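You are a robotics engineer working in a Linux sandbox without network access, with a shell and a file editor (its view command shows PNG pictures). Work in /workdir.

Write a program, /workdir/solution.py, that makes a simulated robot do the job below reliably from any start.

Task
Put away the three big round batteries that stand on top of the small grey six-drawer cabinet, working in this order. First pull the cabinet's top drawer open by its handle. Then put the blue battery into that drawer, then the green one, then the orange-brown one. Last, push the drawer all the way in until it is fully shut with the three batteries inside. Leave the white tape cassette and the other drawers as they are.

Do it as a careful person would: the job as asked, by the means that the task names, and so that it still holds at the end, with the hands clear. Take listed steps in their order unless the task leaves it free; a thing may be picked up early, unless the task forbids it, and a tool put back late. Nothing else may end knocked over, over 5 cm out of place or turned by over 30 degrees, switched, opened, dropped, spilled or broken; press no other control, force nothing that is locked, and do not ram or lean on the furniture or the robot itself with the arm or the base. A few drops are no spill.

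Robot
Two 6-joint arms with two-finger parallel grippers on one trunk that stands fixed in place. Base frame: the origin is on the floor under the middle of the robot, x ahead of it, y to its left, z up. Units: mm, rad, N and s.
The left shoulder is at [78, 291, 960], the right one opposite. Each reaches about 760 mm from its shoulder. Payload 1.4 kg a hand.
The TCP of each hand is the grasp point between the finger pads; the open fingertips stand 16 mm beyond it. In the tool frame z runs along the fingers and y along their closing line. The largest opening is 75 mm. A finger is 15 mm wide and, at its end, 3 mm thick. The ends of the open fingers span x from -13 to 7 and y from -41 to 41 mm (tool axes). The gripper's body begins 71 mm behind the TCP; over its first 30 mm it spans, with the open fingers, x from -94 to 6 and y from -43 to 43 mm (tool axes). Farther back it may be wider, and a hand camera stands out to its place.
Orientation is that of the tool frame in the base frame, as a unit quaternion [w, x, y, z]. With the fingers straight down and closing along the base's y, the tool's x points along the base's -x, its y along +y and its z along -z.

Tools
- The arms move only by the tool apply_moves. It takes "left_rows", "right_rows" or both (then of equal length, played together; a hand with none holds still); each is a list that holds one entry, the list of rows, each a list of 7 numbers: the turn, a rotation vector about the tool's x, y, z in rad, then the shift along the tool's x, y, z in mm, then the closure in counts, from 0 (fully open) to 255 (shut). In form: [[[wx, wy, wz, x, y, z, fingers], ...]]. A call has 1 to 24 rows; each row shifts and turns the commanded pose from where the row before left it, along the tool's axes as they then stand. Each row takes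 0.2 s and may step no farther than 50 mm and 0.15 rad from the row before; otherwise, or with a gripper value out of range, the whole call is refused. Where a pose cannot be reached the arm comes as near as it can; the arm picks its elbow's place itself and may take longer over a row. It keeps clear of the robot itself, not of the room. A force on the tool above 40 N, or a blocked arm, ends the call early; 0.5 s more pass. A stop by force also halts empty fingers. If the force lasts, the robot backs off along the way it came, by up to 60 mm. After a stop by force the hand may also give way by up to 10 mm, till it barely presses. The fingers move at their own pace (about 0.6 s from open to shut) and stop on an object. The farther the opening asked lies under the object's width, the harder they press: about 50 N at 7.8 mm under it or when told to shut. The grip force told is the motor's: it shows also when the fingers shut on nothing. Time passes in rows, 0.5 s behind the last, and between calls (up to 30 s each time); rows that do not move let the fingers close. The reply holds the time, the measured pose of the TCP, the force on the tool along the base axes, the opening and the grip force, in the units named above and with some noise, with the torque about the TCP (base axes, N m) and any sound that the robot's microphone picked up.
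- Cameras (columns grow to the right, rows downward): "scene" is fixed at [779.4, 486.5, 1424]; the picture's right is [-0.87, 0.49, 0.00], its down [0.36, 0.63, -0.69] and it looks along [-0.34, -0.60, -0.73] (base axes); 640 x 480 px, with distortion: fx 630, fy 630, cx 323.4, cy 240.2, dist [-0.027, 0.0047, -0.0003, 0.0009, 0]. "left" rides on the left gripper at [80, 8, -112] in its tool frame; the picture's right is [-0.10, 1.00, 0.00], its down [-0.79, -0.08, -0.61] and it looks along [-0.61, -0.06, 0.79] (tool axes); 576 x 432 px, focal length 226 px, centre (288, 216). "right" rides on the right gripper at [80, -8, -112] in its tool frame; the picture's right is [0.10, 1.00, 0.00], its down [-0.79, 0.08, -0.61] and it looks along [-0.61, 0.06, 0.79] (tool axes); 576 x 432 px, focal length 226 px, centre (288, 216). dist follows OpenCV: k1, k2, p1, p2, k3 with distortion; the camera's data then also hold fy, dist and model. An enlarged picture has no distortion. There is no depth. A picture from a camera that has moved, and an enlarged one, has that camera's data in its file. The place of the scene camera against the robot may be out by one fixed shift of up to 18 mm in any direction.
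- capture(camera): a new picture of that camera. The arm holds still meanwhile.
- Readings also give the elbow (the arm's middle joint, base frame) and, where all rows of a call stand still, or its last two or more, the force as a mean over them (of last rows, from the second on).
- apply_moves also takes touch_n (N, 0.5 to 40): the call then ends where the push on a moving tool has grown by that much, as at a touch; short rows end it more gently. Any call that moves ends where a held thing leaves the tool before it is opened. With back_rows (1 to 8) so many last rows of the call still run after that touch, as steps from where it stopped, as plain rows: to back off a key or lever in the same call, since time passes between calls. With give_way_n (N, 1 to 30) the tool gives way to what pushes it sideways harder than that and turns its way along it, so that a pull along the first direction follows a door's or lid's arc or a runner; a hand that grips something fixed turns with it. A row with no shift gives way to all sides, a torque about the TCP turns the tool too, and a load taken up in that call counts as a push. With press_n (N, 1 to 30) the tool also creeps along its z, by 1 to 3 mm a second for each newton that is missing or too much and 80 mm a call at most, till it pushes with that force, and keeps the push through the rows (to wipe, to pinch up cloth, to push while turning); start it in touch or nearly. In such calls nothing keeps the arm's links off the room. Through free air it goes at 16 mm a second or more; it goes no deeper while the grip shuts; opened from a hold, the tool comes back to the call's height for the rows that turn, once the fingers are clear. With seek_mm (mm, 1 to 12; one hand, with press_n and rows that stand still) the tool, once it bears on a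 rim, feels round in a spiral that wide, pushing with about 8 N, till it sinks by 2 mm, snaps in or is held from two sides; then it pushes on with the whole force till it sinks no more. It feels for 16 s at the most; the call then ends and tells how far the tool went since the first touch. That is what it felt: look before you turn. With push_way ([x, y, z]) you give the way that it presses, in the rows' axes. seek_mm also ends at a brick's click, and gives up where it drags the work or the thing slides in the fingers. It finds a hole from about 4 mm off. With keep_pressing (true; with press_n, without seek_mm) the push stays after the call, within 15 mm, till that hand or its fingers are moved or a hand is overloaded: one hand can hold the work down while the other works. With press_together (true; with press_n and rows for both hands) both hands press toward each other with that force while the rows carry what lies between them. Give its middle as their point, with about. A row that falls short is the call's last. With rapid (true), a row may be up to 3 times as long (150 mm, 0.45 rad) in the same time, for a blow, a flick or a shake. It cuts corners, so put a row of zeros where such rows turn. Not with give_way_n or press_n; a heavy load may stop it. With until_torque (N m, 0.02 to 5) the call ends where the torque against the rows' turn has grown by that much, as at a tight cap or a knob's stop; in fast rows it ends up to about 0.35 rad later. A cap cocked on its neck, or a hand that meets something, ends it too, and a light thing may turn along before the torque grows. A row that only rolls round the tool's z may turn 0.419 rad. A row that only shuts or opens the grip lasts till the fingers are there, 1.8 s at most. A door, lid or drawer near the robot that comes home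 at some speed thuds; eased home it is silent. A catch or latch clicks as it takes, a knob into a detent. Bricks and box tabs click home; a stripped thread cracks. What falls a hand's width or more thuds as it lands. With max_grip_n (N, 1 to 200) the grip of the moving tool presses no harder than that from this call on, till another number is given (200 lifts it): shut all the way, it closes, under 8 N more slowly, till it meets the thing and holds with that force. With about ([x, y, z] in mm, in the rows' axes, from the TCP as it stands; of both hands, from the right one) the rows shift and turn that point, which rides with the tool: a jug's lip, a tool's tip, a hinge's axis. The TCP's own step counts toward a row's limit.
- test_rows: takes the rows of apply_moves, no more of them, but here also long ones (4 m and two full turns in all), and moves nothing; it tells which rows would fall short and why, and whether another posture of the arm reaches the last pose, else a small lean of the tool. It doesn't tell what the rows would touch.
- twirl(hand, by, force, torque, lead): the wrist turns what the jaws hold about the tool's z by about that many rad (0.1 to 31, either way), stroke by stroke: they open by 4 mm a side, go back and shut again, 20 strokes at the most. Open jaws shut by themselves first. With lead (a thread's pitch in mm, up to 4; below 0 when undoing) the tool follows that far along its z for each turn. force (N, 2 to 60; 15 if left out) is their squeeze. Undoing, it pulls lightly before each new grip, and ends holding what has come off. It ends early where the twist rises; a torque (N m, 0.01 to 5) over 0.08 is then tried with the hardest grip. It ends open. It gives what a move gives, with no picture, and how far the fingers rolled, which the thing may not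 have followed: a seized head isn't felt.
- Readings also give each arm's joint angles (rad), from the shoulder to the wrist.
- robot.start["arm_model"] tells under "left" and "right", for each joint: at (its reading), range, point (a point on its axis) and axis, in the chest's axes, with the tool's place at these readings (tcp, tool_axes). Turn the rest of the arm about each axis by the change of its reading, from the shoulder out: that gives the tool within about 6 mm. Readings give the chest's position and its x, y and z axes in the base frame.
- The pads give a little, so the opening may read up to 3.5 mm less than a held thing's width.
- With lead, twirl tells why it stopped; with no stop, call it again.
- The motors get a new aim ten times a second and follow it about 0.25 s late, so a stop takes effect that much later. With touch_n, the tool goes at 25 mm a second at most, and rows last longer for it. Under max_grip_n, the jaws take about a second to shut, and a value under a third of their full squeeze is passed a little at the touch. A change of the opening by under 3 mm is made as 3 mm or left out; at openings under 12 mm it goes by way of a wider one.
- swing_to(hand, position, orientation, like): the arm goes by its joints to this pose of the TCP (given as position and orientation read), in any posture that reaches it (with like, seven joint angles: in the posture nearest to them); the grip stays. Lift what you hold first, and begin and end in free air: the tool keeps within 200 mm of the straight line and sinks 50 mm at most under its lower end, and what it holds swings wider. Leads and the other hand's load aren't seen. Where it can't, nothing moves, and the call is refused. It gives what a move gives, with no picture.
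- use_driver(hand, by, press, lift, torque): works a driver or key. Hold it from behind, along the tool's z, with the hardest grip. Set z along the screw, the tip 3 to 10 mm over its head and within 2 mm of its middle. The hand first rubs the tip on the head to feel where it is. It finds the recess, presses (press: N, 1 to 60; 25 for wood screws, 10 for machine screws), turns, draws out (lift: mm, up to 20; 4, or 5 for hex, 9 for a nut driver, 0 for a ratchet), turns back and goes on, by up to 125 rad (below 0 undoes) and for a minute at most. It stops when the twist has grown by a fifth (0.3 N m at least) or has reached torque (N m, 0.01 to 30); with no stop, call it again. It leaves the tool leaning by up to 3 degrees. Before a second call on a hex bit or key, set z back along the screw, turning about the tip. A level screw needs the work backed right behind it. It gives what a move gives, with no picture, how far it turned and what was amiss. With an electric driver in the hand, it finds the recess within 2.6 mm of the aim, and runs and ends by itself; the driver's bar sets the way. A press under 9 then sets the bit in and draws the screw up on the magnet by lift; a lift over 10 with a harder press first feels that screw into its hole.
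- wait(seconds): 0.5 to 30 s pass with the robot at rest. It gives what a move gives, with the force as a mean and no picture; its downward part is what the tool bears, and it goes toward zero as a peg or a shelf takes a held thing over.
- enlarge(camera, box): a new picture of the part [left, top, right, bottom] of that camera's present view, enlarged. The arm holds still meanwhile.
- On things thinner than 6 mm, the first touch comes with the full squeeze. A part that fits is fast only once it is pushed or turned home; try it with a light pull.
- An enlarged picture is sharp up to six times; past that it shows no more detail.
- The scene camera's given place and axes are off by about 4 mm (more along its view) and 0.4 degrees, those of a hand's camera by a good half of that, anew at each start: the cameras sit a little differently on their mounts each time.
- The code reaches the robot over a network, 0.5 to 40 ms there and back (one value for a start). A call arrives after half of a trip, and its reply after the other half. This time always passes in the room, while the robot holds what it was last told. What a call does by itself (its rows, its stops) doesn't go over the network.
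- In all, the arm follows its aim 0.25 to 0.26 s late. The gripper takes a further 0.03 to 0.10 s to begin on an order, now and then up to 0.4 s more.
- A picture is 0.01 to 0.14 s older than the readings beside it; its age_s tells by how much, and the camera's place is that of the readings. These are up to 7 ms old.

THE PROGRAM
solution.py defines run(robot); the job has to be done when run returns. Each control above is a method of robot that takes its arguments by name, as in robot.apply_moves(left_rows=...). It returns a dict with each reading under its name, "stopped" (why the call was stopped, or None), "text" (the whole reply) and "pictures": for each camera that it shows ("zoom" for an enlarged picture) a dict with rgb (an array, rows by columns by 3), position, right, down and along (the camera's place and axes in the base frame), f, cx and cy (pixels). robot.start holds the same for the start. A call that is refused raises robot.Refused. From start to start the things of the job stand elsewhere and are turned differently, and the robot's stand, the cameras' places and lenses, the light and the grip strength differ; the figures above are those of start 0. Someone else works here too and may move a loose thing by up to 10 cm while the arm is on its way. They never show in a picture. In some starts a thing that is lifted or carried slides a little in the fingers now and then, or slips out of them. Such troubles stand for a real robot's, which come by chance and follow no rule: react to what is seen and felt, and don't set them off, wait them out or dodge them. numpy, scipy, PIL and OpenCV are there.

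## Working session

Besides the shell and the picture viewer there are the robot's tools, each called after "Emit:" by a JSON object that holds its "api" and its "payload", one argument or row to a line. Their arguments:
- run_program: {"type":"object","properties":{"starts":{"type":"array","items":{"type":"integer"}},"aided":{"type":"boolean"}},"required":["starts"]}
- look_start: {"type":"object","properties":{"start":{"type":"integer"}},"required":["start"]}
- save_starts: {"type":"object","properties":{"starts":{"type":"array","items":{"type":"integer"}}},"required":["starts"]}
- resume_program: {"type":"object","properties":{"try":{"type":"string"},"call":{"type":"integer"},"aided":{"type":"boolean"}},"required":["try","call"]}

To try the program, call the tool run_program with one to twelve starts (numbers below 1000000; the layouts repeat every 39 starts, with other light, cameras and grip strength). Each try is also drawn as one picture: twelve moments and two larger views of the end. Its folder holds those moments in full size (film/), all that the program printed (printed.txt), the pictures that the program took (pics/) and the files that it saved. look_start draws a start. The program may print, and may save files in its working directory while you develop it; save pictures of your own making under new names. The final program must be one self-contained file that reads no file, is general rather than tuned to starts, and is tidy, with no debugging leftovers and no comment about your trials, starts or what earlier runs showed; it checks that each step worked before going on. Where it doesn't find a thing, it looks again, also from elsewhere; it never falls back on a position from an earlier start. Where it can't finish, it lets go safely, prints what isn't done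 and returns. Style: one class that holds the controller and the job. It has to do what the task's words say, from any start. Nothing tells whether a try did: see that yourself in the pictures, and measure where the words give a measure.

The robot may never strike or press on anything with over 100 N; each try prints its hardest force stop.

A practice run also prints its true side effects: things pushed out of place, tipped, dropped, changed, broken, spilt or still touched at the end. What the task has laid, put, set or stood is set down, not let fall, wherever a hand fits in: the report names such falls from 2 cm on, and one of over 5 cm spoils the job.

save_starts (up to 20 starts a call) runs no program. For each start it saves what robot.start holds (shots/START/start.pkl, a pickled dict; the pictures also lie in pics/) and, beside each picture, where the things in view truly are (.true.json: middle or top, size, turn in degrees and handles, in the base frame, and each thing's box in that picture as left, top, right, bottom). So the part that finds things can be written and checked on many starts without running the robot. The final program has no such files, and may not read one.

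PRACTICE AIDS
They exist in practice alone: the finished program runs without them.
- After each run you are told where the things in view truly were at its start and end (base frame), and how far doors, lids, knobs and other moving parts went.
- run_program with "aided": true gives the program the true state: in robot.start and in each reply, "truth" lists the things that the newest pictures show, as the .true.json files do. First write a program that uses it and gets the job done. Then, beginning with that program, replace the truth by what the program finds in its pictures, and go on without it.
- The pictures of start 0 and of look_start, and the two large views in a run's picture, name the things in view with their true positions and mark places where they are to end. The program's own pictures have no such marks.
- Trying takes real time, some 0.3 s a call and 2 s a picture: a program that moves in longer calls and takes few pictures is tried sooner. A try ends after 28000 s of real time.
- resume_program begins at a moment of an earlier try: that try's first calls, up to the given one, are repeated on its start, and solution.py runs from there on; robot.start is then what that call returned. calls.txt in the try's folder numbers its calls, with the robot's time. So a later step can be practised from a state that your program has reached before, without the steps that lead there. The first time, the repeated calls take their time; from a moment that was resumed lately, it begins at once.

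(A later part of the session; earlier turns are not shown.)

Emit:
{"api": "run_program", "payload": {
  "starts": [10,11,19,36],
  "aided": true
}}

```text
start 10: the program ran to its end; ended at 271 s after 222 calls; force stops 0; side effects: none; picture: runs/028_start10/film.png
truly, at the start (base frame, mm): top manuals cabinet drawer middle [698.0, 30.0, 537.0], slid to 0.0 (shut 0.0, open 315.0); d cell middle [705.0, 6.0, 650.0], turned 174.0 degrees; d cell middle [758.0, -67.0, 650.0], turned 51.0 degrees; d cell middle [634.0, 66.0, 650.0], turned -134.0 degrees; dehumidifier power button middle [612.0, -415.0, 920.0], slid to -0.0 (shut 0.0, open 4.0)
truly, at the end (base frame, mm): top manuals cabinet drawer middle [698.0, 30.0, 537.0], slid to 0.0 (shut 0.0, open 315.0); d cell middle [749.0, 55.0, 545.0], turned 112.0 degrees; d cell middle [748.0, 8.0, 545.0], turned 76.0 degrees; d cell middle [679.0, 68.0, 545.0], turned -94.0 degrees; dehumidifier power button middle [612.0, -415.0, 920.0], slid to -0.0 (shut 0.0, open 4.0); furnace service switch middle [475.0, 598.0, 780.0], turned to 50.0 degrees (shut 0.0, open 50.0); furnace burner door middle [298.0, 643.0, 1160.0], turned to 0.0 degrees (shut 0.0, open 100.0)
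truly, parts that move: top manuals cabinet drawer slides from 0 (shut) to 315 (open) mm: 0 at the start, 0 to 245.1 on the way, 0 at the end; dehumidifier power button slides from 0 (shut) to 4 (open) mm: -0 at the start, -0 to -0 on the way, -0 at the end; furnace burner door turns from 0 (shut) to 100 (open) degrees: 0 at the start, 0 to 0 on the way, 0 at the end; second manuals cabinet drawer slides from 0 (shut) to 315 (open) mm: 0 at the start, 0 to 0 on the way, 0 at the end; third manuals cabinet drawer slides from 0 (shut) to 315 (open) mm: 0 at the start, 0 to 0 on the way, 0 at the end; fourth manuals cabinet drawer slides from 0 (shut) to 315 (open) mm: 0 at the start, 0 to 0 on the way, 0 at the end; fifth manuals cabinet drawer slides from 0 (shut) to 315 (open) mm: 0 at the start, 0 to 0 on the way, 0 at the end; furnace service switch turns from 0 (shut) to 50 (open) degrees: 50 at the start, 50 to 50 on the way, 50 at the end
The drawer is 245 mm open.
The blue battery is in the drawer.
The green battery is in the drawer.
The orange-brown battery is in the drawer.
The drawer is shut.

start 11: the program ran to its end; ended at 222 s after 179 calls; force stops 0; side effects: none; picture: runs/028_start11/film.png
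truly, at the start (base frame, mm): top manuals cabinet drawer middle [648.0, -70.0, 537.0], slid to 0.0 (shut 0.0, open 315.0); d cell middle [666.0, -43.0, 650.0], turned -78.0 degrees; d cell middle [637.0, 41.0, 650.0], turned -146.0 degrees; d cell middle [751.0, -75.0, 650.0], turned -161.0 degrees; dehumidifier power button middle [562.0, -515.0, 920.0], slid to -0.0 (shut 0.0, open 4.0)
truly, at the end (base frame, mm): top manuals cabinet drawer middle [648.0, -70.0, 537.0], slid to 0.0 (shut 0.0, open 315.0); d cell middle [714.0, -22.0, 545.0], turned -55.0 degrees; d cell middle [644.0, -36.0, 545.0], turned 162.0 degrees; dehumidifier power button middle [562.0, -515.0, 920.0], slid to -0.0 (shut 0.0, open 4.0); furnace burner door middle [248.0, 543.0, 1160.0], turned to 0.0 degrees (shut 0.0, open 100.0)
truly, parts that move: top manuals cabinet drawer slides from 0 (shut) to 315 (open) mm: 0 at the start, 0 to 231.9 on the way, 0 at the end; dehumidifier power button slides from 0 (shut) to 4 (open) mm: -0 at the start, -0 to -0 on the way, -0 at the end; furnace burner door turns from 0 (shut) to 100 (open) degrees: 0 at the start, 0 to 0 on the way, 0 at the end; second manuals cabinet drawer slides from 0 (shut) to 315 (open) mm: 0 at the start, 0 to 0 on the way, 0 at the end; third manuals cabinet drawer slides from 0 (shut) to 315 (open) mm: 0 at the start, 0 to 0 on the way, 0 at the end; fourth manuals cabinet drawer slides from 0 (shut) to 315 (open) mm: 0 at the start, 0 to 0 on the way, 0 at the end; fifth manuals cabinet drawer slides from 0 (shut) to 315 (open) mm: 0 at the start, 0 to 0 on the way, 0 at the end; furnace service switch turns from 0 (shut) to 50 (open) degrees: 50 at the start, 50 to 50 on the way, 50 at the end
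The drawer is 232 mm open.
The blue battery is in the drawer.
The green battery is in the drawer.
The orange-brown battery is in the drawer.
The drawer is shut.

start 19: the program ran to its end; ended at 131 s after 106 calls; force stops 7, the hardest at 40 N; side effects: none; picture: runs/028_start19/film.png
truly, at the start (base frame, mm): top manuals cabinet drawer middle [698.0, -20.0, 537.0], slid to 0.0 (shut 0.0, open 315.0); d cell middle [757.0, -75.0, 650.0], turned -73.0 degrees; d cell middle [664.0, -126.0, 650.0], turned -136.0 degrees; d cell middle [662.0, -45.0, 650.0], turned -52.0 degrees; dehumidifier power button middle [612.0, -465.0, 920.0], slid to -0.0 (shut 0.0, open 4.0)
truly, at the end (base frame, mm): top manuals cabinet drawer middle [697.0, -20.0, 537.0], slid to 0.1 (shut 0.0, open 315.0); d cell middle [757.0, -75.0, 650.0], turned -73.0 degrees; d cell middle [664.0, -126.0, 650.0], turned -136.0 degrees; d cell middle [662.0, -45.0, 650.0], turned -52.0 degrees; dehumidifier power button middle [612.0, -465.0, 920.0], slid to -0.0 (shut 0.0, open 4.0); furnace service switch middle [475.0, 548.0, 780.0], turned to 50.0 degrees (shut 0.0, open 50.0); furnace burner door middle [298.0, 593.0, 1160.0], turned to 0.0 degrees (shut 0.0, open 100.0)
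truly, parts that move: top manuals cabinet drawer slides from 0 (shut) to 315 (open) mm: 0 at the start, 0 to 2.4 on the way, 0.1 at the end; dehumidifier power button slides from 0 (shut) to 4 (open) mm: -0 at the start, -0 to -0 on the way, -0 at the end; furnace burner door turns from 0 (shut) to 100 (open) degrees: 0 at the start, 0 to 0 on the way, 0 at the end; second manuals cabinet drawer slides from 0 (shut) to 315 (open) mm: 0 at the start, 0 to 0 on the way, 0 at the end; third manuals cabinet drawer slides from 0 (shut) to 315 (open) mm: 0 at the start, 0 to 0 on the way, 0 at the end; fourth manuals cabinet drawer slides from 0 (shut) to 315 (open) mm: 0 at the start, 0 to 0 on the way, 0 at the end; fifth manuals cabinet drawer slides from 0 (shut) to 315 (open) mm: 0 at the start, 0 to 0 on the way, 0 at the end; furnace service switch turns from 0 (shut) to 50 (open) degrees: 50 at the start, 50 to 50 on the way, 50 at the end
The drawer is 0 mm open.
The drawer is 0 mm open.
The drawer is 0 mm open.
The drawer is 0 mm open.
Stopped, because the drawer could not be opened. Not done: open the top drawer; put the blue battery in; put the green battery in; put the orange-brown battery in; shut the drawer.

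start 36: the program ran to its end; ended at 222 s after 177 calls; force stops 0; side effects: none; picture: runs/028_start36/film.png
truly, at the start (base frame, mm): top manuals cabinet drawer middle [698.0, -20.0, 537.0], slid to 0.0 (shut 0.0, open 315.0); d cell middle [666.0, -110.0, 650.0], turned 92.0 degrees; d cell middle [729.0, 14.0, 650.0], turned 76.0 degrees; d cell middle [660.0, 63.0, 650.0], turned -31.0 degrees; dehumidifier power button middle [612.0, -465.0, 920.0], slid to -0.0 (shut 0.0, open 4.0); furnace service switch middle [475.0, 548.0, 780.0], turned to 50.0 degrees (shut 0.0, open 50.0)
truly, at the end (base frame, mm): top manuals cabinet drawer middle [698.0, -20.0, 537.0], slid to 0.0 (shut 0.0, open 315.0); d cell middle [778.0, 10.0, 545.0], turned 86.0 degrees; d cell middle [698.0, -13.0, 545.0], turned 13.0 degrees; d cell middle [740.0, -69.0, 545.0], turned -54.0 degrees; dehumidifier power button middle [612.0, -465.0, 920.0], slid to -0.0 (shut 0.0, open 4.0); furnace service switch middle [475.0, 548.0, 780.0], turned to 50.0 degrees (shut 0.0, open 50.0); humidity dial middle [605.0, -670.0, 912.0], turned to 70.0 degrees (shut 0.0, open 140.0); furnace burner door middle [298.0, 593.0, 1160.0], turned to 0.0 degrees (shut 0.0, open 100.0)
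truly, parts that move: top manuals cabinet drawer slides from 0 (shut) to 315 (open) mm: 0 at the start, 0 to 237.3 on the way, 0 at the end; dehumidifier power button slides from 0 (shut) to 4 (open) mm: -0 at the start, -0 to -0 on the way, -0 at the end; furnace service switch turns from 0 (shut) to 50 (open) degrees: 50 at the start, 50 to 50 on the way, 50 at the end; furnace burner door turns from 0 (shut) to 100 (open) degrees: 0 at the start, 0 to 0 on the way, 0 at the end; second manuals cabinet drawer slides from 0 (shut) to 315 (open) mm: 0 at the start, 0 to 0 on the way, 0 at the end; third manuals cabinet drawer slides from 0 (shut) to 315 (open) mm: 0 at the start, 0 to 0 on the way, 0 at the end; fourth manuals cabinet drawer slides from 0 (shut) to 315 (open) mm: 0 at the start, 0 to 0 on the way, 0 at the end; fifth manuals cabinet drawer slides from 0 (shut) to 315 (open) mm: 0 at the start, 0 to 0 on the way, 0 at the end
The drawer is 237 mm open.
The blue battery is in the drawer.
The green battery is in the drawer.
The orange-brown battery is in the drawer.
The drawer is shut.
```

```bash
cd /workdir && cp -r src ckpt/03 && ls && wc -l src/* && python3 chk.py 028
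```

```text
__pycache__
build.sh
chk.py
ckpt
dbg.py
devwrap.py
e1.py
e2.py
ed.py
g1.py
g2.py
kin.py
lib0.py
lib1.py
m1.py
m2.py
m3.py
m4.py
m5.py
m6.py
m7.py
m8.py
mont.py
pics
runs
shots
solution.py
src
start0
summ.py
t1.py
t2.py
t3.py
t4.py
t5.py
t6.py
tr.sh
v
x1.py
x2.py
x3.py
xlib.py
  107 src/a_base.py
   50 src/b_view.py
  198 src/c_cab.py
  152 src/d_cells.py
   91 src/e_arm.py
  294 src/f_ctl.py
  205 src/g_plan.py
  377 src/h_job.py
 1474 total
028_start10 | OK | ['l63b14S:31.6', 'r70b3S:30.6', 'r54:32.0', 'l38:30.2'] | weak1 F21 | 65:b moved (125, -23, 650)->(141, -31, 667) | 113:g moved (179, -95, 650)->(190, -91, 666) | 133:g moved (47, -100, 650)->(78, -41, 650)
028_start11 | OK | ['r59:32.2', 'l44:30.1', 'r66b13S:32.4'] | weak1 F21 | 55:o moved (221, -5, 650)->(174, 47, 650) | 137:o moved (174, 46, 650)->(190, 52, 673)
028_start19 | ?? 0.1 [(177, -55, 650, 0), (84, -106, 650, 0), (82, -25, 650, 0)] | [] | weak0 F28 | 24:open_drawer stopped in row 9 (right hand): the force on the tool passed its limit  | 25:open_drawer stopped in row 4 (right hand): the force on the tool passed its limit  | 51:open_drawer stopped in row 2 (left hand): the force on the tool passed its limit a | 72:open_drawer stopped in row 12 (left hand): the force on the tool passed its limit  | 73:open_drawer heard: click stopped in row 4 (left hand): the force on the tool passe | 95:open_drawer stopped in row 13 (left hand): the force on the tool passed its limit  | 96:open_drawer stopped in row 4 (left hand): the force on the tool passed its limit a
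028_start36 | OK | ['r49:31.2', 'l70b9S:32.1', 'l44:31.9'] | weak0 F19 | 98:g moved (148, 31, 650)->(161, 28, 668)
```

```bash
cd /workdir && cat src/a_base.py src/f_ctl.py
```

```text
"""Put three batteries away in the top drawer of the small grey cabinet."""
import contextlib
import itertools
import re

import cv2
import numpy as np
from scipy.ndimage import gaussian_filter1d
from scipy.optimize import least_squares
from scipy.spatial.transform import Rotation

X, Y, Z = np.eye(3)
HANDS = ("left", "right")

# The cabinet's frame (mm): origin on the floor under the middle of its front, x into it, z up.
HALF_WIDTH, DEPTH, TOP = 140.0, 400.0, 620.0
SEAM_Y = 118.0
DRAWER_TOP, DRAWER_PITCH = 600.0, 96.0
PANEL = 15.0
INNER_Y, WALL_TOP, FLOOR = 100.0, 574.0, 516.0
HANDLE_OUT, HANDLE_Z, BAR = 40.0, 552.0, 13.0

# The batteries, in the order of the task, with the shares of red, green and blue in their bands.
COLOURS = {"blue": (0.19, 0.29, 0.52), "green": (0.25, 0.48, 0.27), "orange-brown": (0.55, 0.28, 0.17)}
CELL_RADIUS, CELL_LENGTH = 16.5, 60.0
BAND_RADIUS, BAND_HALF, BAND_MIDDLE = 16.8, 19.3, 36.7
CASSETTE_LABEL, CASSETTE_RADIUS, CASSETTE_HEIGHT = (0.46, 0.43, 0.11), 52.0, 20.0

# The arms (mm): links, the TCP from the wrist's centre, the hand camera's housing.
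SHOULDER_OUT, UPPER_ARM, FOREARM, WRIST_LINK, FOREARM_BEND = 20.0, 264.0, 252.24, 74.0, 0.2402
FULL_STRETCH = UPPER_ARM + FOREARM
TCP_FROM_WRIST = np.array([44.0, 0.0, 166.4])
CAMERA_HOUSING = np.array([87.0, 0.0, -121.0])
FULL_OPENING, FINGER_END = 75.0, 16.0
FRICTION_LAG = np.array([0.003, 0.011, 0.006, 0.006, 0.007, 0.006])


# ------------------------------------------------------------------ poses

def turn(rotvec):
    rotvec = np.asarray(rotvec, float)
    return Rotation.from_rotvec(rotvec.reshape(-1, 3)).as_matrix().reshape(rotvec.shape + (3,))


def turn_about(axis, angle):
    return turn(np.asarray(angle, float)[..., None] * axis)


def rotvec_of(matrix):
    return Rotation.from_matrix(matrix).as_rotvec()


def unit(v):
    return v / np.maximum(np.linalg.norm(v, axis=-1, keepdims=True), 1e-9)


def grid(*values):
    """All combinations of the values, one to a row."""
    return np.array(list(itertools.product(*values)), float)


def pose(position, axes):
    position, axes = np.asarray(position, float), np.asarray(axes, float)
    out = np.zeros(np.broadcast_shapes(position.shape[:-1], axes.shape[:-2]) + (4, 4))
    out[..., :3, :3], out[..., :3, 3], out[..., 3, 3] = axes, position, 1
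    return out


def inverse(frame):
    return pose(-frame[:3, :3].T @ frame[:3, 3], frame[:3, :3].T)


def carry(frame, points):
    """Points given in `frame`, in the frame that `frame` is given in."""
    return np.asarray(points, float) @ frame[:3, :3].T + frame[:3, 3]


def nudged(frame, shift, rotvec=(0, 0, 0)):
    """`frame` shifted, and turned about its own origin, along the outer axes."""
    return pose(frame[..., :3, 3] + shift, turn(rotvec) @ frame[..., :3, :3])


def difference(frame, other):
    """The shift and the turn that take `other` to `frame`."""
    return np.r_[frame[:3, 3] - other[:3, 3], rotvec_of(frame[:3, :3] @ other[:3, :3].T)]


def halfway(frame, other):
    return nudged(frame, *np.split(difference(other, frame) / 2, 2))


def aim(heading, tilt):
    """Tool axes with the fingers raised from straight down toward a heading, closing level."""
    return turn_about(Z, heading) @ turn_about(Y, np.pi - np.asarray(tilt))


def along_path(corners, step, angle=0.12):
    """Poses at even steps along straight legs, without the first corner."""
    poses = []
    for a, b in zip(corners, corners[1:]):
        change = difference(b, a)
        count = int(np.ceil(max(np.linalg.norm(change[:3]) / step, np.linalg.norm(change[3:]) / angle, 1)))
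        part = np.arange(1, count + 1)[:, None] / count
        poses.append(nudged(a, part * change[:3], part * change[3:]))
    return np.concatenate(poses)


class BatteryJob:
    """The robot's controller and the job. Poses are true ones in the cabinet's frame unless said otherwise."""

    # Where the parts of the calibration lie in the state: the cabinet (x, y, heading), the scene
    # camera (shift, turn), and for each arm its joints' offsets and the tool's further shift and turn.
    PARTS = {"cabinet": slice(0, 3), "scene": slice(3, 9), "left": slice(9, 21), "right": slice(21, 33)}
    SIGMAS = np.r_[60, 60, 0.12, [11] * 3, [0.006] * 3, ([0.016] * 3 + [0.036] * 3 + [4] * 3 + [0.008] * 3) * 2]
    DRIFT = {"scene": np.repeat([0.7, 0.0005], 3), "hand": np.repeat([0, 1.2, 0.006], [6, 3, 3])}

    WIDE_OPEN = 260.0
    LOOKOUT_REACH = 350.0
    REST_ROWS = 3
    STEADY_MARGIN, LOCKED_MARGIN = 2.3, -0.8
    LEAST_SLACK = 4.0
    FIRM_BITE = 6.0
    LIGHT_GRIP = 7.0
    WRIST_NEAREST = 250.0

    def __init__(self, robot):
        self.robot, self.reading = robot, robot.start
        self.command, self.opening, self.shoulder, self.limits, self.mount, self.first_twists = ({} for _ in range(6))
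        chest = np.array(robot.start["chest position"])
        for hand in HANDS:
            model = robot.start["arm_model"][hand]
            self.command[hand] = self.read_pose(hand)
            self.opening[hand] = robot.start[hand + "_width"]
            self.shoulder[hand] = chest + [*model["point"][0][:2], model["point"][1][2]]
            self.first_twists[hand] = arm_posture(self.shoulder[hand], self.command[hand])[2]
            ranges = np.delete(model["range"], 2, axis=0)
            ranges[0], ranges[2, 0], ranges[4] = (-2.0, 2.0), -np.inf, ranges[4] - np.pi / 2
            self.limits[hand] = ranges.T
            self.mount[hand] = inverse(self.command[hand]) @ make_view(robot.start["pictures"][hand])["camera"]
        self.scene = make_view(robot.start["pictures"]["scene"])
        self.lens = {"scene": self.scene, **{hand: make_view(robot.start["pictures"][hand]) for hand in HANDS}}
        self.state, self.covariance = np.zeros(len(self.SIGMAS)), np.diag(self.SIGMAS ** 2)
        self.slide, self.cells, self.cassette = 0.0, {}, None
        self.holding, self.firm, self.grey, self.misses = None, False, {}, []
        self.steps = ["open the top drawer", *(f"put the {name} battery in" for name in COLOURS), "shut the drawer"]

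    # -------------------------------------------------------------- readings and their correction

    def read_pose(self, hand):
        """The tool's pose as the motors tell it, in the base frame."""
        w, x, y, z = self.reading[hand + "_orientation"]
        return pose(self.reading[hand + "_position"], Rotation.from_quat([x, y, z, w]).as_matrix())

    def width(self, hand):
        return self.reading[hand + "_width"]

    def cabinet(self, state=None):
        x, y, heading = (self.state if state is None else state)[self.PARTS["cabinet"]]
        return pose([x, y, 0], turn_about(Z, heading))

    def reading_error(self, hand, read, state):
        """The shift and the turn from tool poses as read to the true ones; the shift grows from the first pose on."""
        offsets = state[self.PARTS[hand]]
        twist = arm_posture(self.shoulder[hand], read)[2] @ offsets[:6]
        shift = twist[..., :3] - self.first_twists[hand][:3] @ offsets[:6] + offsets[6:9]
        return shift, twist[..., 3:] + read[..., :3, :3] @ offsets[9:]

    def true_pose(self, hand, read=None, state=None):
        read = self.read_pose(hand) if read is None else read
        state = self.state if state is None else state
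        return inverse(self.cabinet(state)) @ nudged(read, *self.reading_error(hand, read, state))

    def as_read(self, hand, tools):
        """What the motors would tell with the tool at these poses."""
        read = true = self.cabinet() @ tools
        for _ in range(2):
            shift, rotvec = self.reading_error(hand, read, self.state)
            read = nudged(true, -shift, -rotvec)
        return read

    def stretch_limit(self, hand, tools):
        """How near its full stretch the arm stays steady round these poses (mm): how much farther out
        than they it can go, and the margin that is left there, as read and in truth."""
        read, true = (FULL_STRETCH - arm_posture(self.shoulder[hand], poses)[1]
                      for poses in (self.as_read(hand, tools), self.cabinet() @ tools))
        least = np.maximum(np.abs(read - true) / 2 + 0.8, self.STEADY_MARGIN)
        left = least * (1 - (read - true) / (2 * least + 1.3)) ** 2
        return true - left, least, left

    def room(self, hand, tools):
        """How far these poses leave the joints from their ends (rad) and the arm from its reach (mm)."""
        angles = arm_posture(self.shoulder[hand], self.as_read(hand, tools))[0]
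        low, high = self.limits[hand]
        return np.minimum(angles - low, high - angles).min(-1), self.stretch_limit(hand, tools)[0]

    def shoulder_at(self, hand):
        return carry(inverse(self.cabinet()), self.shoulder[hand])

    def heading_to(self, hand, points):
        out = points - self.shoulder_at(hand)
        return np.arctan2(out[..., 1], out[..., 0])

    # -------------------------------------------------------------- moving

    def rows_for(self, hand, path):
        """The rows that take the command through poses as read."""
        closure = round(255 * (1 - self.opening[hand] / FULL_OPENING))
        steps = [inverse(a) @ b for a, b in zip([self.command[hand], *path], path)]
        return [[*rotvec_of(step[:3, :3]).tolist(), *step[:3, 3].tolist(), closure] for step in steps]

    def within_reach(self, hand, read, margin):
        """Poses as read, drawn back on the level as far as it takes to leave that margin from full stretch."""
        for _ in range(4):
            excess = np.maximum(arm_posture(self.shoulder[hand], read)[1] - FULL_STRETCH + margin, 0)
            read = nudged(read, -excess[..., None] * unit((read[..., :3, 3] - self.shoulder[hand]) * [1, 1, 0]))
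        return read

    def eased(self, hand, path):
        """A path with its rows halved wherever a stretched arm's elbow would turn so fast that the hand sways."""
        for _ in range(5):
            bend = arm_posture(self.shoulder[hand], np.array(path))[0][:, 2] - FOREARM_BEND
            for i in np.flatnonzero(np.abs(np.diff(np.log(bend + 0.2))) > 0.1)[::-1]:
                path.insert(i + 1, halfway(path[i], path[i + 1]))
        return path

    def leading(self, hand, corners, step):
        """Commands that run ahead of a path by as much as the joints' friction will hold the tool back."""
        path = np.array([self.read_pose(hand), *along_path([self.read_pose(hand), *corners], step)])
        angles, _, twists = arm_posture(self.shoulder[hand], path)
        lead = (twists[1:] @ (FRICTION_LAG * np.tanh(np.diff(angles, axis=0) / 0.004))[..., None])[..., 0]
        return nudged(path[1:], lead[:, :3], lead[:, 3:])

    def play(self, hand, corners, step=48.0, margin=STEADY_MARGIN, **options):
        """Take the command through poses as read and let the arm come to rest. Returns why it ended early, if so."""
        corners = self.within_reach(hand, np.array(corners), margin) if len(corners) else [self.command[hand]]
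        path = along_path([self.command[hand], *corners], step, 0.145)
        path = self.eased(hand, [self.command[hand], *path])[1:] + [path[-1]] * self.REST_ROWS
        for first in range(0, len(path), 24):
            part = path[first:first + 24]
            self.reading = self.robot.apply_moves(**{hand + "_rows": [self.rows_for(hand, part)]}, **options)
            short = [text for key, text in self.reading.items() if "out of reach" in key]
            if self.reading["stopped"] or short:
                trouble = self.reading["stopped"] or short[0]
                self.command[hand] = self.read_pose(hand)
                if not self.reading["stopped"]:
                    self.hold_here(hand)
                return trouble
            self.command[hand] = part[-1]
        return None

    def hold_here(self, hand):
        """Set the command to the pose as read; where a row has fallen short, it isn't known."""
        with contextlib.suppress(self.robot.Refused):
            self.reading = self.robot.swing_to(
                hand=hand, position=list(self.reading[hand + "_position"]),
                orientation=list(self.reading[hand + "_orientation"]), like=list(self.reading[hand + "_joint angles"]))

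    def move(self, hand, corners, step=38.0):
        trouble = self.play(hand, self.leading(hand, self.as_read(hand, np.array(corners)), step))
        if trouble:
            raise InterruptedError(f"the {hand} arm was stopped: {trouble}")

    def shift(self, hand, by, step=20.0, margin=STEADY_MARGIN):
        """Shift the command, so that what it already makes up for stays made up for."""
        return self.play(hand, [nudged(self.command[hand], self.cabinet()[:3, :3] @ by)], step, margin)

    def bend_wrist(self, hand, aside, rise, margin):
        """Move the TCP along its closing line and up by the first and the fourth joint, leaving the elbow at rest."""
        path, count = [self.command[hand]], int(np.hypot(aside, rise) // 4) + 1
        for _ in range(count):
            twists = arm_posture(self.shoulder[hand], path[-1])[2][:, [0, 3]]
            angles = np.linalg.solve([path[-1][:3, 1] @ twists[:3], twists[2]], [aside / count, rise / count])
            path.append(nudged(path[-1], *np.split(twists @ angles, 2)))
        self.play(hand, path[1:], margin=margin)

    def settle(self, hand, target, tolerance=1.5, tries=4):
        """Make up for the joints' friction until the tool is at the target."""
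        goal = self.as_read(hand, target)
        for _ in range(tries):
            miss = difference(goal, self.read_pose(hand))
            command = nudged(self.command[hand], miss[:3], 0.5 * miss[3:])
            if np.linalg.norm(miss[:3]) < tolerance or np.linalg.norm(command[:3, 3] - goal[:3, 3]) > 22:
                break
            self.play(hand, [command])
        return np.linalg.norm(difference(goal, self.read_pose(hand))[:3])

    def grip(self, hand, opening, force=200.0):
        """Open or shut the fingers and wait for them."""
        self.opening[hand] = opening
        self.play(hand, [], max_grip_n=force)
        return self.width(hand)

    def first_short_row(self, hand, corners):
        """The index of the first of these poses that the robot says it cannot get to, else their number."""
        reply = self.robot.test_rows(**{hand + "_rows": [self.rows_for(hand, self.as_read(hand, np.array(corners)))]})
        short = [text for key, text in reply.items() if "fall short" in key and "row" in str(text)]
        return int(re.search(r"\d+", short[0]).group()) - 1 if short else len(corners)

    def can_pass(self, hand, corners):
        return self.first_short_row(hand, corners) == len(corners)

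    # -------------------------------------------------------------- seeing

    def camera_of(self, view, state=None):
        state = self.state if state is None else state
        if view["name"] == "scene":
            offsets = state[self.PARTS["scene"]]
            return inverse(self.cabinet(state)) @ nudged(view["camera"], offsets[:3], offsets[3:])
        mount = self.mount[view["name"]]
        return self.true_pose(view["name"], view["camera"] @ inverse(mount), state) @ mount

    def picture(self, name, around=None, size=None):
        """A new picture, enlarged to about `size` mm around a point of the cabinet's frame if one is given."""
        box = None
        if around is not None:
            lens = self.lens[name]
            camera = self.camera_of(lens) if name == "scene" else self.true_pose(name) @ self.mount[name]
            frame = np.array(lens["free"].shape[::-1])
            part = size * lens["f"] / np.linalg.norm(around - camera[:3, 3]) / frame[0]
            half = np.clip(part, 0.2, 1) * frame / 2
            middle = np.clip(project(lens, camera, around), half, frame - half)
            if part < 0.9 and np.isfinite(middle).all():
                box = [int(v) for v in (*(middle - half), *(middle + half))]
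        reply = self.robot.enlarge(camera=name, box=box) if box else self.robot.capture(camera=name)
        view = make_view(reply["pictures"]["zoom" if box else name], name)
        if name != "scene":
            hide_gripper(view, self.mount[name], self.width(name))
        return view

    def calibrate(self, view, start=None):
        """Correct the state by where the cabinet's edges lie in a picture. Returns their support, 0 if too weak."""
        name, part = view["name"], self.PARTS[view["name"]]
        covariance = self.covariance.copy()
        covariance[part, part] += np.diag(self.DRIFT["scene" if name == "scene" else "hand"] ** 2)
        expected = self.camera_of(view)
        slopes = np.zeros((6, len(self.state)))
        for i in np.r_[self.PARTS["cabinet"], part]:
            probe = 0.01 * self.SIGMAS[i]
            slopes[:, i] = difference(self.camera_of(view, self.state + probe * np.eye(len(self.state))[i]),
                                      expected) / probe
        spread = slopes @ covariance @ slopes.T
        if start is None:
            camera, support, share, information = track_camera(view, expected, self.slide, spread)
        else:
            pieces = edge_pieces(start[:3, 3], self.slide)
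            camera, support, share, information = refine_camera(view, start, pieces, expected, np.linalg.inv(spread))
        if support < 15 or share < 0.5:
            return 0.0
        gain = covariance @ slopes.T @ np.linalg.inv(spread)
        for _ in range(2):
            self.state = self.state + gain @ difference(camera, self.camera_of(view))
        self.covariance = covariance + gain @ (np.linalg.inv(information) - spread) @ gain.T
        return support

    def look(self, name, around=None, size=None):
        view = self.picture(name, around, size)
        view["support"] = self.calibrate(view)
        return view

    def look_round(self):
        """Pictures of the cabinet's top and the drawer by all cameras."""
        middle = np.array([(DEPTH - self.slide) / 2, 0, TOP])
        return [self.look(name, middle, 650 + self.slide) for name in ("scene", *HANDS)]

    def best_cell(self, name, views):
        """The battery at rest that best explains all the pictures, or None."""
        seen = []
        for view in views:
            camera = self.camera_of(view)
            seen.append((view, camera, colour_blobs(view, COLOURS[name], grey_of(view, camera))))
        best, most = None, 0.6
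        for view, camera, blobs in seen:
            for cell, _ in cell_guesses(view, camera, blobs, self.slide):
                score = sum(max((overlap(v, c, blob, cell, self.slide) for blob in b), default=0) for v, c, b in seen)
                score *= 1.0 if is_standing(cell) else 0.93
                if score > most:
                    best, most = cell, score
        return best

    def note_things(self, views):
        """Note where the batteries and the cassette are. Returns the names of the batteries seen."""
        found = {name: cell for name in COLOURS if (cell := self.best_cell(name, views)) is not None}
        self.cells.update(found)
        labels = []
        for view in views:
            camera = self.camera_of(view)
            for blob in colour_blobs(view, CASSETTE_LABEL, grey_of(view, camera)):
                spot, area = blob_spot(view, camera, blob, TOP + CASSETTE_HEIGHT)
                if 500 < area < 5000 and over(TOP, spot, 0, 0):
                    labels.append((cv2.contourArea(blob.astype(np.float32)), spot))
        if labels:
            self.cassette = max(labels, key=lambda label: label[0])[1]
        return set(found)

    def measure_slide(self, views):
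        """How far the pictures show the drawer drawn out, by the dark gap behind its front; None if there is none."""
        cameras = [self.camera_of(view) for view in views]
        slides = np.arange(PANEL + 8, 330)
        steps = [np.mean([step_across(v, c, PANEL - slide) for v, c in zip(views, cameras)]) for slide in slides]
        return float(slides[np.argmax(steps)]) if max(steps) > 0.4 else None
```

```bash
cd /workdir && cat src/h_job.py
```

```text
    # -------------------------------------------------------------- the job

    def lookout(self, hand, heading, target):
        """A high pose, with the elbow not behind the shoulder, from which a hand's camera
        looks at a point; all in the base frame."""
        spot = self.shoulder[hand] + turn_about(Z, heading) @ [self.LOOKOUT_REACH, 0, -40]
        out = target - spot
        tilt = np.arctan2(np.hypot(*out[:2]) + 120, 50 - out[2]) - np.radians(16)
        twist = (np.arctan2(out[1], out[0]) - heading + np.pi) % (2 * np.pi) - np.pi
        return pose(spot, aim(heading + np.clip(twist, -0.9, 0.9), np.clip(tilt, 0.1, 0.6)))

    def travel(self, hand, goal):
        """Move high over everything, and nearer the cabinet where the robot is in its own way."""
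        here = self.true_pose(hand)
        ways = [[goal], *([nudged(halfway(here, goal), by * X), goal] for by in (60, 130)),
                *([nudged(here, by * X), nudged(goal, by * X), goal] for by in (60, 130))]
        self.move(hand, next((way for way in ways if self.can_pass(hand, way)), [goal]))

    def park(self, hand, x=120.0, aside=290.0):
        """Raise an empty hand and take it back to where it overlooks the cabinet from its own side."""
        for forward in (0, 60, 140):
            height = self.true_pose(hand)[2, 3] - TOP
            if height < 115:
                self.shift(hand, [forward, 0, 145 - height], 30)
        self.opening[hand] = FULL_OPENING
        across = (aside if hand == "left" else -aside) - self.shoulder_at(hand)[1]
        heading = self.state[2] + np.arcsin(np.clip(across / self.LOOKOUT_REACH, -0.75, 0.75))
        goal = self.true_pose(hand, self.lookout(hand, heading, carry(self.cabinet(), [x, 0, TOP])))
        if np.abs(difference(goal, self.true_pose(hand)) / np.repeat([25, 0.08], 3)).max() > 1:
            self.travel(hand, goal)

    def find_cabinet(self):
        """Find the cabinet, and with it how far the cameras and the hands are from where they are read."""
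        near = batteries_spot([make_view(self.robot.start["pictures"][name], name) for name in ("scene", *HANDS)])
        for swing, bearing in ((0, 0), (0.25, 0.6), (-0.25, -0.6), (0, 0)):
            target = turn_about(Z, bearing) @ [680, 0, TOP] if near is None else near
            for hand in HANDS:
                self.opening[hand] = FULL_OPENING
                out = target - self.shoulder[hand]
                self.play(hand, [self.lookout(hand, np.arctan2(out[1], out[0]) + swing, target)], 45)
            self.state, self.covariance = np.zeros(len(self.SIGMAS)), np.diag(self.SIGMAS ** 2)
            views = [self.picture(name, None if near is None else near, 800) for name in ("scene", *HANDS)]
            near = batteries_spot(views)
            if near is not None and self.agree_on_cabinet(views, near):
                return
        raise RuntimeError("the cabinet was not found")

    def agree_on_cabinet(self, views, near):
        """Take the guess of the cabinet's place that the pictures bear out best; two must show it clearly."""
        best = (0, None, None)
        for view in views:
            for camera in cabinet_guesses(view, near, 0.007 if view["name"] == "scene" else 0.05)[:2]:
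                axes = view["camera"][:3, :3] @ camera[:3, :3].T
                heading = np.arctan2(axes[1, 0], axes[0, 0])
                self.state, self.covariance = np.zeros(len(self.SIGMAS)), np.diag(self.SIGMAS ** 2)
                self.state[:3] = *(view["camera"][:3, 3] - turn_about(Z, heading) @ camera[:3, 3])[:2], heading
                supports = [self.calibrate(view, camera)]
                if supports[0]:
                    supports += [self.calibrate(other) for other in views if other is not view]
                if sum(support > 60 for support in supports) >= 2 and sum(supports) > best[0]:
                    best = sum(supports), self.state, self.covariance
            if best[0] > 270:
                break
        if best[0]:
            _, self.state, self.covariance = best
        return bool(best[0])

    def take_handle(self, hand, roll, lean):
        """Shut the fingers on the handle's bar. Returns whether they have it."""
        grip = self.handle_pose(self.slide, roll, lean)
        above, clear, before = self.handle_approach(grip)
        self.opening[hand] = 40.0 if self.slide < 60 else 32.0
        self.travel(hand, above)
        self.look(hand)
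        self.move(hand, [clear, before], 30)
        self.look(hand)
        self.settle(hand, before, 3.0, 2)
        self.shift(hand, grip[:3, 3] - self.true_pose(hand)[:3, 3], 12)
        if self.settle(hand, grip, 3.0, 3) < 11 and abs(self.grip(hand, 0) - BAR) < 4:
            return True
        self.leave_handle(hand)
        return False

    def slide_in_hand(self, hand):
        tool = self.true_pose(hand)
        return -HANDLE_OUT - carry(tool, 2 * Z)[0]

    def leave_handle(self, hand):
        """Stop pulling or pushing, let go, and draw the fingers out upward."""
        lead = difference(self.command[hand], self.read_pose(hand))
        self.play(hand, [nudged(self.command[hand], -0.7 * lead[:3], -0.7 * lead[3:])])
        self.grip(hand, 36.0 if self.slide_in_hand(hand) < 60 else 30.0)
        above, clear, before = self.handle_approach(self.true_pose(hand))
        for corner, step in ((before, 14), (nudged(clear, 5 * Z), 20), (above, 30)):
            self.shift(hand, corner[:3, 3] - self.true_pose(hand)[:3, 3], step)

    def survey(self, x=120.0, aside=290.0):
        """Look at the cabinet with both hands out of the way. Returns the pictures."""
        for hand in HANDS:
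            self.park(hand, x, aside)
        return self.look_round()

    def open_drawer(self):
        self.note_things(self.survey())
        for _ in range(4):
            slides = np.r_[self.slide, np.arange(self.WIDE_OPEN + 10, max(self.slide, 85), -10)[::-1]]
            plan = self.plan_handle(slides)
            if plan is None or plan[3] < 3:
                break
            hand, roll, lean, count = plan
            wanted, felt = slides[count - 2], None
            if self.take_handle(hand, roll, lean):
                pull = self.as_read(hand, np.array([self.handle_pose(slide, roll, lean)
                                                    for slide in np.linspace(self.slide, wanted, 25)]))
                self.play(hand, pull[1:5], 5)
                self.play(hand, pull[5:], 13)
                self.slide = max(self.slide_in_hand(hand), 0)
                felt = self.slide if abs(self.width(hand) - BAR) < 4 else None
                self.leave_handle(hand)
            seen = self.measure_slide(self.survey(-self.slide / 3))
            self.slide = felt if felt is not None and abs((seen or 0) - felt) > 10 else seen or 0.0
            print(f"The drawer is {self.slide:.0f} mm open.")
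            if self.slide > wanted - 45:
                return
        if self.slide < 120:
            raise RuntimeError("the drawer could not be opened")

    def find_cell(self, name):
        """Look for a battery, and again from other places if it isn't seen."""
        for x, aside in ((120, 290), (-self.slide / 2, 290), (120, 200), (0, 200)):
            if name in self.note_things(self.survey(x, aside)):
                return self.cells[name]
        raise RuntimeError(f"the {name} battery is nowhere to be seen")

    def hide_others(self, view, camera, name):
        """Take the batteries that stand before this one out of the free part of a picture."""
        eye, covered = camera[:3, 3], np.zeros(view["free"].shape, np.uint8)
        for cell in self.cells.values():
            if np.linalg.norm(cell[:3, 3] - eye) < np.linalg.norm(self.cells[name][:3, 3] - eye) - CELL_RADIUS:
                ring = (CELL_RADIUS + 3) * np.c_[DIRECTIONS, np.zeros(len(DIRECTIONS))]
                rims = [ring + z * Z for z in np.linspace(-BAND_MIDDLE, CELL_LENGTH - BAND_MIDDLE + 3, 8)]
                pixels = project(view, camera, carry(cell, np.concatenate(rims)))
                pixels = pixels[np.isfinite(pixels).all(1)]
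                if len(pixels) > 2:
                    cv2.fillConvexPoly(covered, cv2.convexHull(pixels.astype(np.int32)), 1)
        view["free"] &= covered == 0

    def close_look(self, hand, name, doubt=5.0):
        """Correct the hand's place by how its camera sees a battery. Returns whether that is about where it was."""
        cell = self.cells[name]
        view = self.picture(hand, cell[:3, 3], 110 + 6 * doubt)
        camera = self.camera_of(view)
        self.hide_others(view, camera, name)
        freedoms = np.diag([doubt] * 3 + [0, 0, 0.3])[[0, 1, 2] if is_standing(cell) else [0, 1, 2, 5]]
        for blob in colour_blobs(view, COLOURS[name], self.grey[hand])[:3]:
            fit = fit_cell(view, camera, blob, cell, freedoms, self.slide)
            error = cell[:3, 3] - fit[:3, 3]
            if overlap(view, camera, blob, fit, self.slide) > 0.8 and np.linalg.norm(error) < 3.2 * doubt:
                self.state[self.PARTS[hand]][6:9] += self.cabinet()[:3, :3] @ error
                self.cells[name] = nudged(fit, error)
                return True
        return False

    def hover(self, name, plan):
        """Bring the hand over a battery, following it if it has been moved. Returns the plan as it then stands."""
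        hand = plan[0]
        for _ in range(3):
            hover = self.hover_over(hand, plan[1])
            self.opening[hand] = plan[3]
            self.travel(hand, nudged(hover, max(min(self.true_pose(hand)[2, 3], TOP + 160) - hover[2, 3], 0) * Z))
            self.move(hand, [hover])
            views = [self.look(hand), self.look("scene", np.array([DEPTH / 2, 0, TOP]), 600)]
            self.grey[hand] = grey_of(views[0], self.camera_of(views[0]))
            if name not in self.note_things(views) or in_drawer(self.cells[name]):
                return None
            seen = self.close_look(hand, name)
            plan = self.plan_pick(name, [hand])
            if plan is None:
                return None
            change = difference(self.hover_over(hand, plan[1]), self.true_pose(hand))
            if seen and np.linalg.norm(change[:3]) < 35 and np.linalg.norm(change[3:]) < 0.25:
                return plan
        return None

    def shut_on(self, hand, name, firm):
        """Shut the fingers on a battery, lightly if only their ends reach it. Returns whether they have it."""
        tool = self.true_pose(hand)
        wanted, held = width_across(tool, self.cells[name]), inverse(tool) @ self.cells[name]
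        held[1, 3] = 0
        if not firm:
            self.grip(hand, wanted + 12)
        width = self.grip(hand, 0) if firm else self.grip(hand, wanted - 10, self.LIGHT_GRIP)
        if wanted - 8 < width < wanted + 4:
            self.holding, self.firm = (hand, held), firm
        else:
            self.grip(hand, FULL_OPENING)
        return bool(self.holding)

    def lower_by_sight(self, hand, name, grasp, margin, outward):
        """With the arm kept stretched, bring the hand down round a battery. Returns whether it got there."""
        calibration, before = self.state.copy(), np.inf
        for attempt in range(14):
            self.reading = self.robot.wait(seconds=0.5 if margin > 0 else 2.0)
            self.state = calibration.copy()
            if not self.close_look(hand, name, 10):
                continue
            miss = self.true_pose(hand)[:3, 3] - grasp[:3, 3]
            aside, height = -miss @ grasp[:3, 1], miss[2]
            if abs(aside) < 2 + 0.15 * attempt and -7 < height < 1.5:
                return True
            drop = min(0.8 * height + 3 * np.sign(height) * (abs(height - before) < 0.7), 14) * (not -7 < height < 1.5)
            if margin > 0 and height > 14:
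                self.shift(hand, aside * grasp[:3, 1] - min(drop, height - 9) * Z + 15 * outward, 4, margin)
            else:
                self.bend_wrist(hand, aside, -drop, margin)
            before = height
        return False

    def pick_stretched(self, hand, name, grasp, bite):
        """Take a battery at the end of the arm's reach, where the readings are poor, and draw it back."""
        calibration, outward = self.state.copy(), unit((grasp[:3, 3] - self.shoulder_at(hand)) * [1, 1, 0])
        _, margin, left = self.stretch_limit(hand, grasp)
        if left > 6 and bite < 3 * len(self.misses) - 7:
            margin = self.LOCKED_MARGIN
        above = nudged(grasp, 32 * Z - 10 * outward, -0.035 * grasp[:3, 1])
        self.move(hand, [self.hover_over(hand, grasp), above], 15)
        self.shift(hand, 60 * outward, margin=margin)
        if self.lower_by_sight(hand, name, grasp, margin, outward):
            bite += difference(self.true_pose(hand), grasp)[:3] @ outward
            self.shut_on(hand, name, bite > self.FIRM_BITE + 2)
        lead = difference(self.command[hand], self.read_pose(hand))[2]
        self.bend_wrist(hand, 0, 40, margin)
        self.shift(hand, max(22 - lead, 0) * Z - 30 * outward, 8)
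        self.state = calibration

    def pick(self, name, plan):
        plan, first = self.hover(name, plan), plan
        if plan is not None:
            hand, grasp, bite, self.opening[hand] = plan
            if self.room(hand, grasp)[1] < self.LEAST_SLACK:
                self.pick_stretched(hand, name, grasp, bite)
            else:
                self.move(hand, [self.hover_over(hand, grasp), nudged(grasp, 6 * Z)], 15)
                if self.close_look(hand, name):
                    self.settle(hand, grasp)
                    self.shut_on(hand, name, True)
        if not self.holding:
            self.misses.append((plan or first)[:2])

    def still_held(self, hand, name):
        """Whether the battery is still in the fingers; notes how it sits in them now."""
        held = self.holding[1]
        if self.width(hand) < 2 * CELL_RADIUS - 8.5:
            self.holding = None
            return False
        view = self.picture(hand, carry(self.true_pose(hand), held[:3, 3]), 150)
        freedoms = np.diag([6, 1.5, 6, 0, 0.15, 0])[[0, 1, 2, 4]]
        for blob in colour_blobs(view, COLOURS[name], self.grey[hand])[:1]:
            fit = fit_cell(view, self.mount[hand], blob, held, freedoms, None)
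            if overlap(view, self.mount[hand], blob, fit, None) > 0.8:
                self.holding = hand, fit
        return True

    def plan_carry(self, hand, name, levels, rises):
        """Corners of a way to set the held battery down, or None."""
        tool, held = self.true_pose(hand), self.holding[1]
        balls = np.concatenate([gripper_balls(hand, self.width(hand)), cell_balls(held)])
        low = carry(tool, cell_balls(held)[:, :3])[:, 2].min() - TOP
        start = nudged(tool, -low * Z)
        for level in levels:
            plans = self.place_plans(hand, name, tool, tool @ held, self.release_opening(tool, tool @ held), level)
            for _, goal, cell in plans[:8]:
                way = self.route(hand, goal, balls, rises, rises[0] - 6, name, start)
                if way and self.can_pass(hand, [*way, way[-2]]):
                    return way, cell
        return None

    def set_down(self, hand, cell):
        """Lower the held battery onto the place of `cell` till it bears, and let go."""
        goal = cell @ inverse(self.holding[1])
        near = nudged(goal, 10 * Z)
        self.move(hand, [near], 15)
        self.settle(hand, near, 3.0, 2)
        drop = self.true_pose(hand)[2, 3] - goal[2, 3] - 1
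        for by in (drop, 4, 4, 4, 4, 4):
            before = self.true_pose(hand)[2, 3]
            self.shift(hand, -by * Z, 4)
            after = self.true_pose(hand)[2, 3]
            if by != drop and before - after < by / 2 and after < goal[2, 3] + 5:
                break
        tool = self.true_pose(hand)
        self.grip(hand, self.release_opening(tool, cell))
        self.holding = None

    def put(self, name, levels):
        """Carry the held battery to the first of these levels that it can be set down on with this grip."""
        hand, held = self.holding
        rises = (22, 40, 60, 82, 105)
        for _ in range(3):
            low = carry(self.true_pose(hand), cell_balls(held)[:, :3])[:, 2].min() - TOP
            if low < rises[0] - 8:
                self.shift(hand, (rises[0] + 8 - low) * Z, 7)
        planned_for, cell = None, self.cells[name]
        for _ in range(4):
            if not self.still_held(hand, name):
                return
            held = self.holding[1]
            if planned_for is not None and np.abs(difference(held, planned_for) / np.repeat([5, 0.08], 3)).max() < 1:
                break
            plan = self.plan_carry(hand, name, levels, rises)
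            if plan is None:
                break
            (way, cell), planned_for = plan, held
            self.move(hand, way[:-1], 20)
            self.look(hand)
        self.set_down(hand, cell)
        self.cells[name] = cell

    def stow(self, name):
        self.misses = []
        for _ in range(10):
            try:
                if not self.holding:
                    if in_drawer(self.find_cell(name)):
                        print(f"The {name} battery is in the drawer.")
                        return
                    plan = self.plan_pick(name)
                    if plan is None:
                        raise RuntimeError(f"the {name} battery cannot be reached")
                    self.pick(name, plan)
                if self.holding:
                    self.put(name, (FLOOR, TOP) if self.firm else (TOP,))
            except InterruptedError as trouble:
                print(f"Trying again, because {trouble}.")
        raise RuntimeError(f"the {name} battery could not be put away")

    def shut_drawer(self):
        for _ in range(4):
            plan = self.plan_handle(np.linspace(self.slide, -10, 12))
            if plan is None:
                break
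            hand, roll, lean, _ = plan
            home = False
            if self.take_handle(hand, roll, lean):
                slides = np.r_[np.arange(self.slide, 30, -11), np.arange(min(self.slide, 30), -12, -4)]
                self.play(hand, self.as_read(hand, np.array([self.handle_pose(s, roll, lean) for s in slides])))
                for _ in range(6):
                    before = self.slide_in_hand(hand)
                    stopped = self.shift(hand, 8 * X, 4)
                    self.slide = max(self.slide_in_hand(hand), 0)
                    home = self.slide < 3 and (bool(stopped) or before - self.slide_in_hand(hand) < 2.5)
                    if home or stopped:
                        break
                self.leave_handle(hand)
            seen = self.measure_slide(self.survey())
            if home and seen is None:
                print("The drawer is shut.")
                return
            self.slide = seen or min(self.slide, PANEL)
        raise RuntimeError("the drawer could not be shut")

    def run(self):
        try:
            self.find_cabinet()
            self.open_drawer()
            self.steps.pop(0)
            for name in COLOURS:
                self.stow(name)
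                self.steps.pop(0)
            self.shut_drawer()
            self.steps.pop(0)
        except (RuntimeError, InterruptedError, self.robot.Refused) as trouble:
            print(f"Stopped, because {trouble}. Not done: {'; '.join(self.steps)}.")


def run(robot):
    BatteryJob(robot).run()
```

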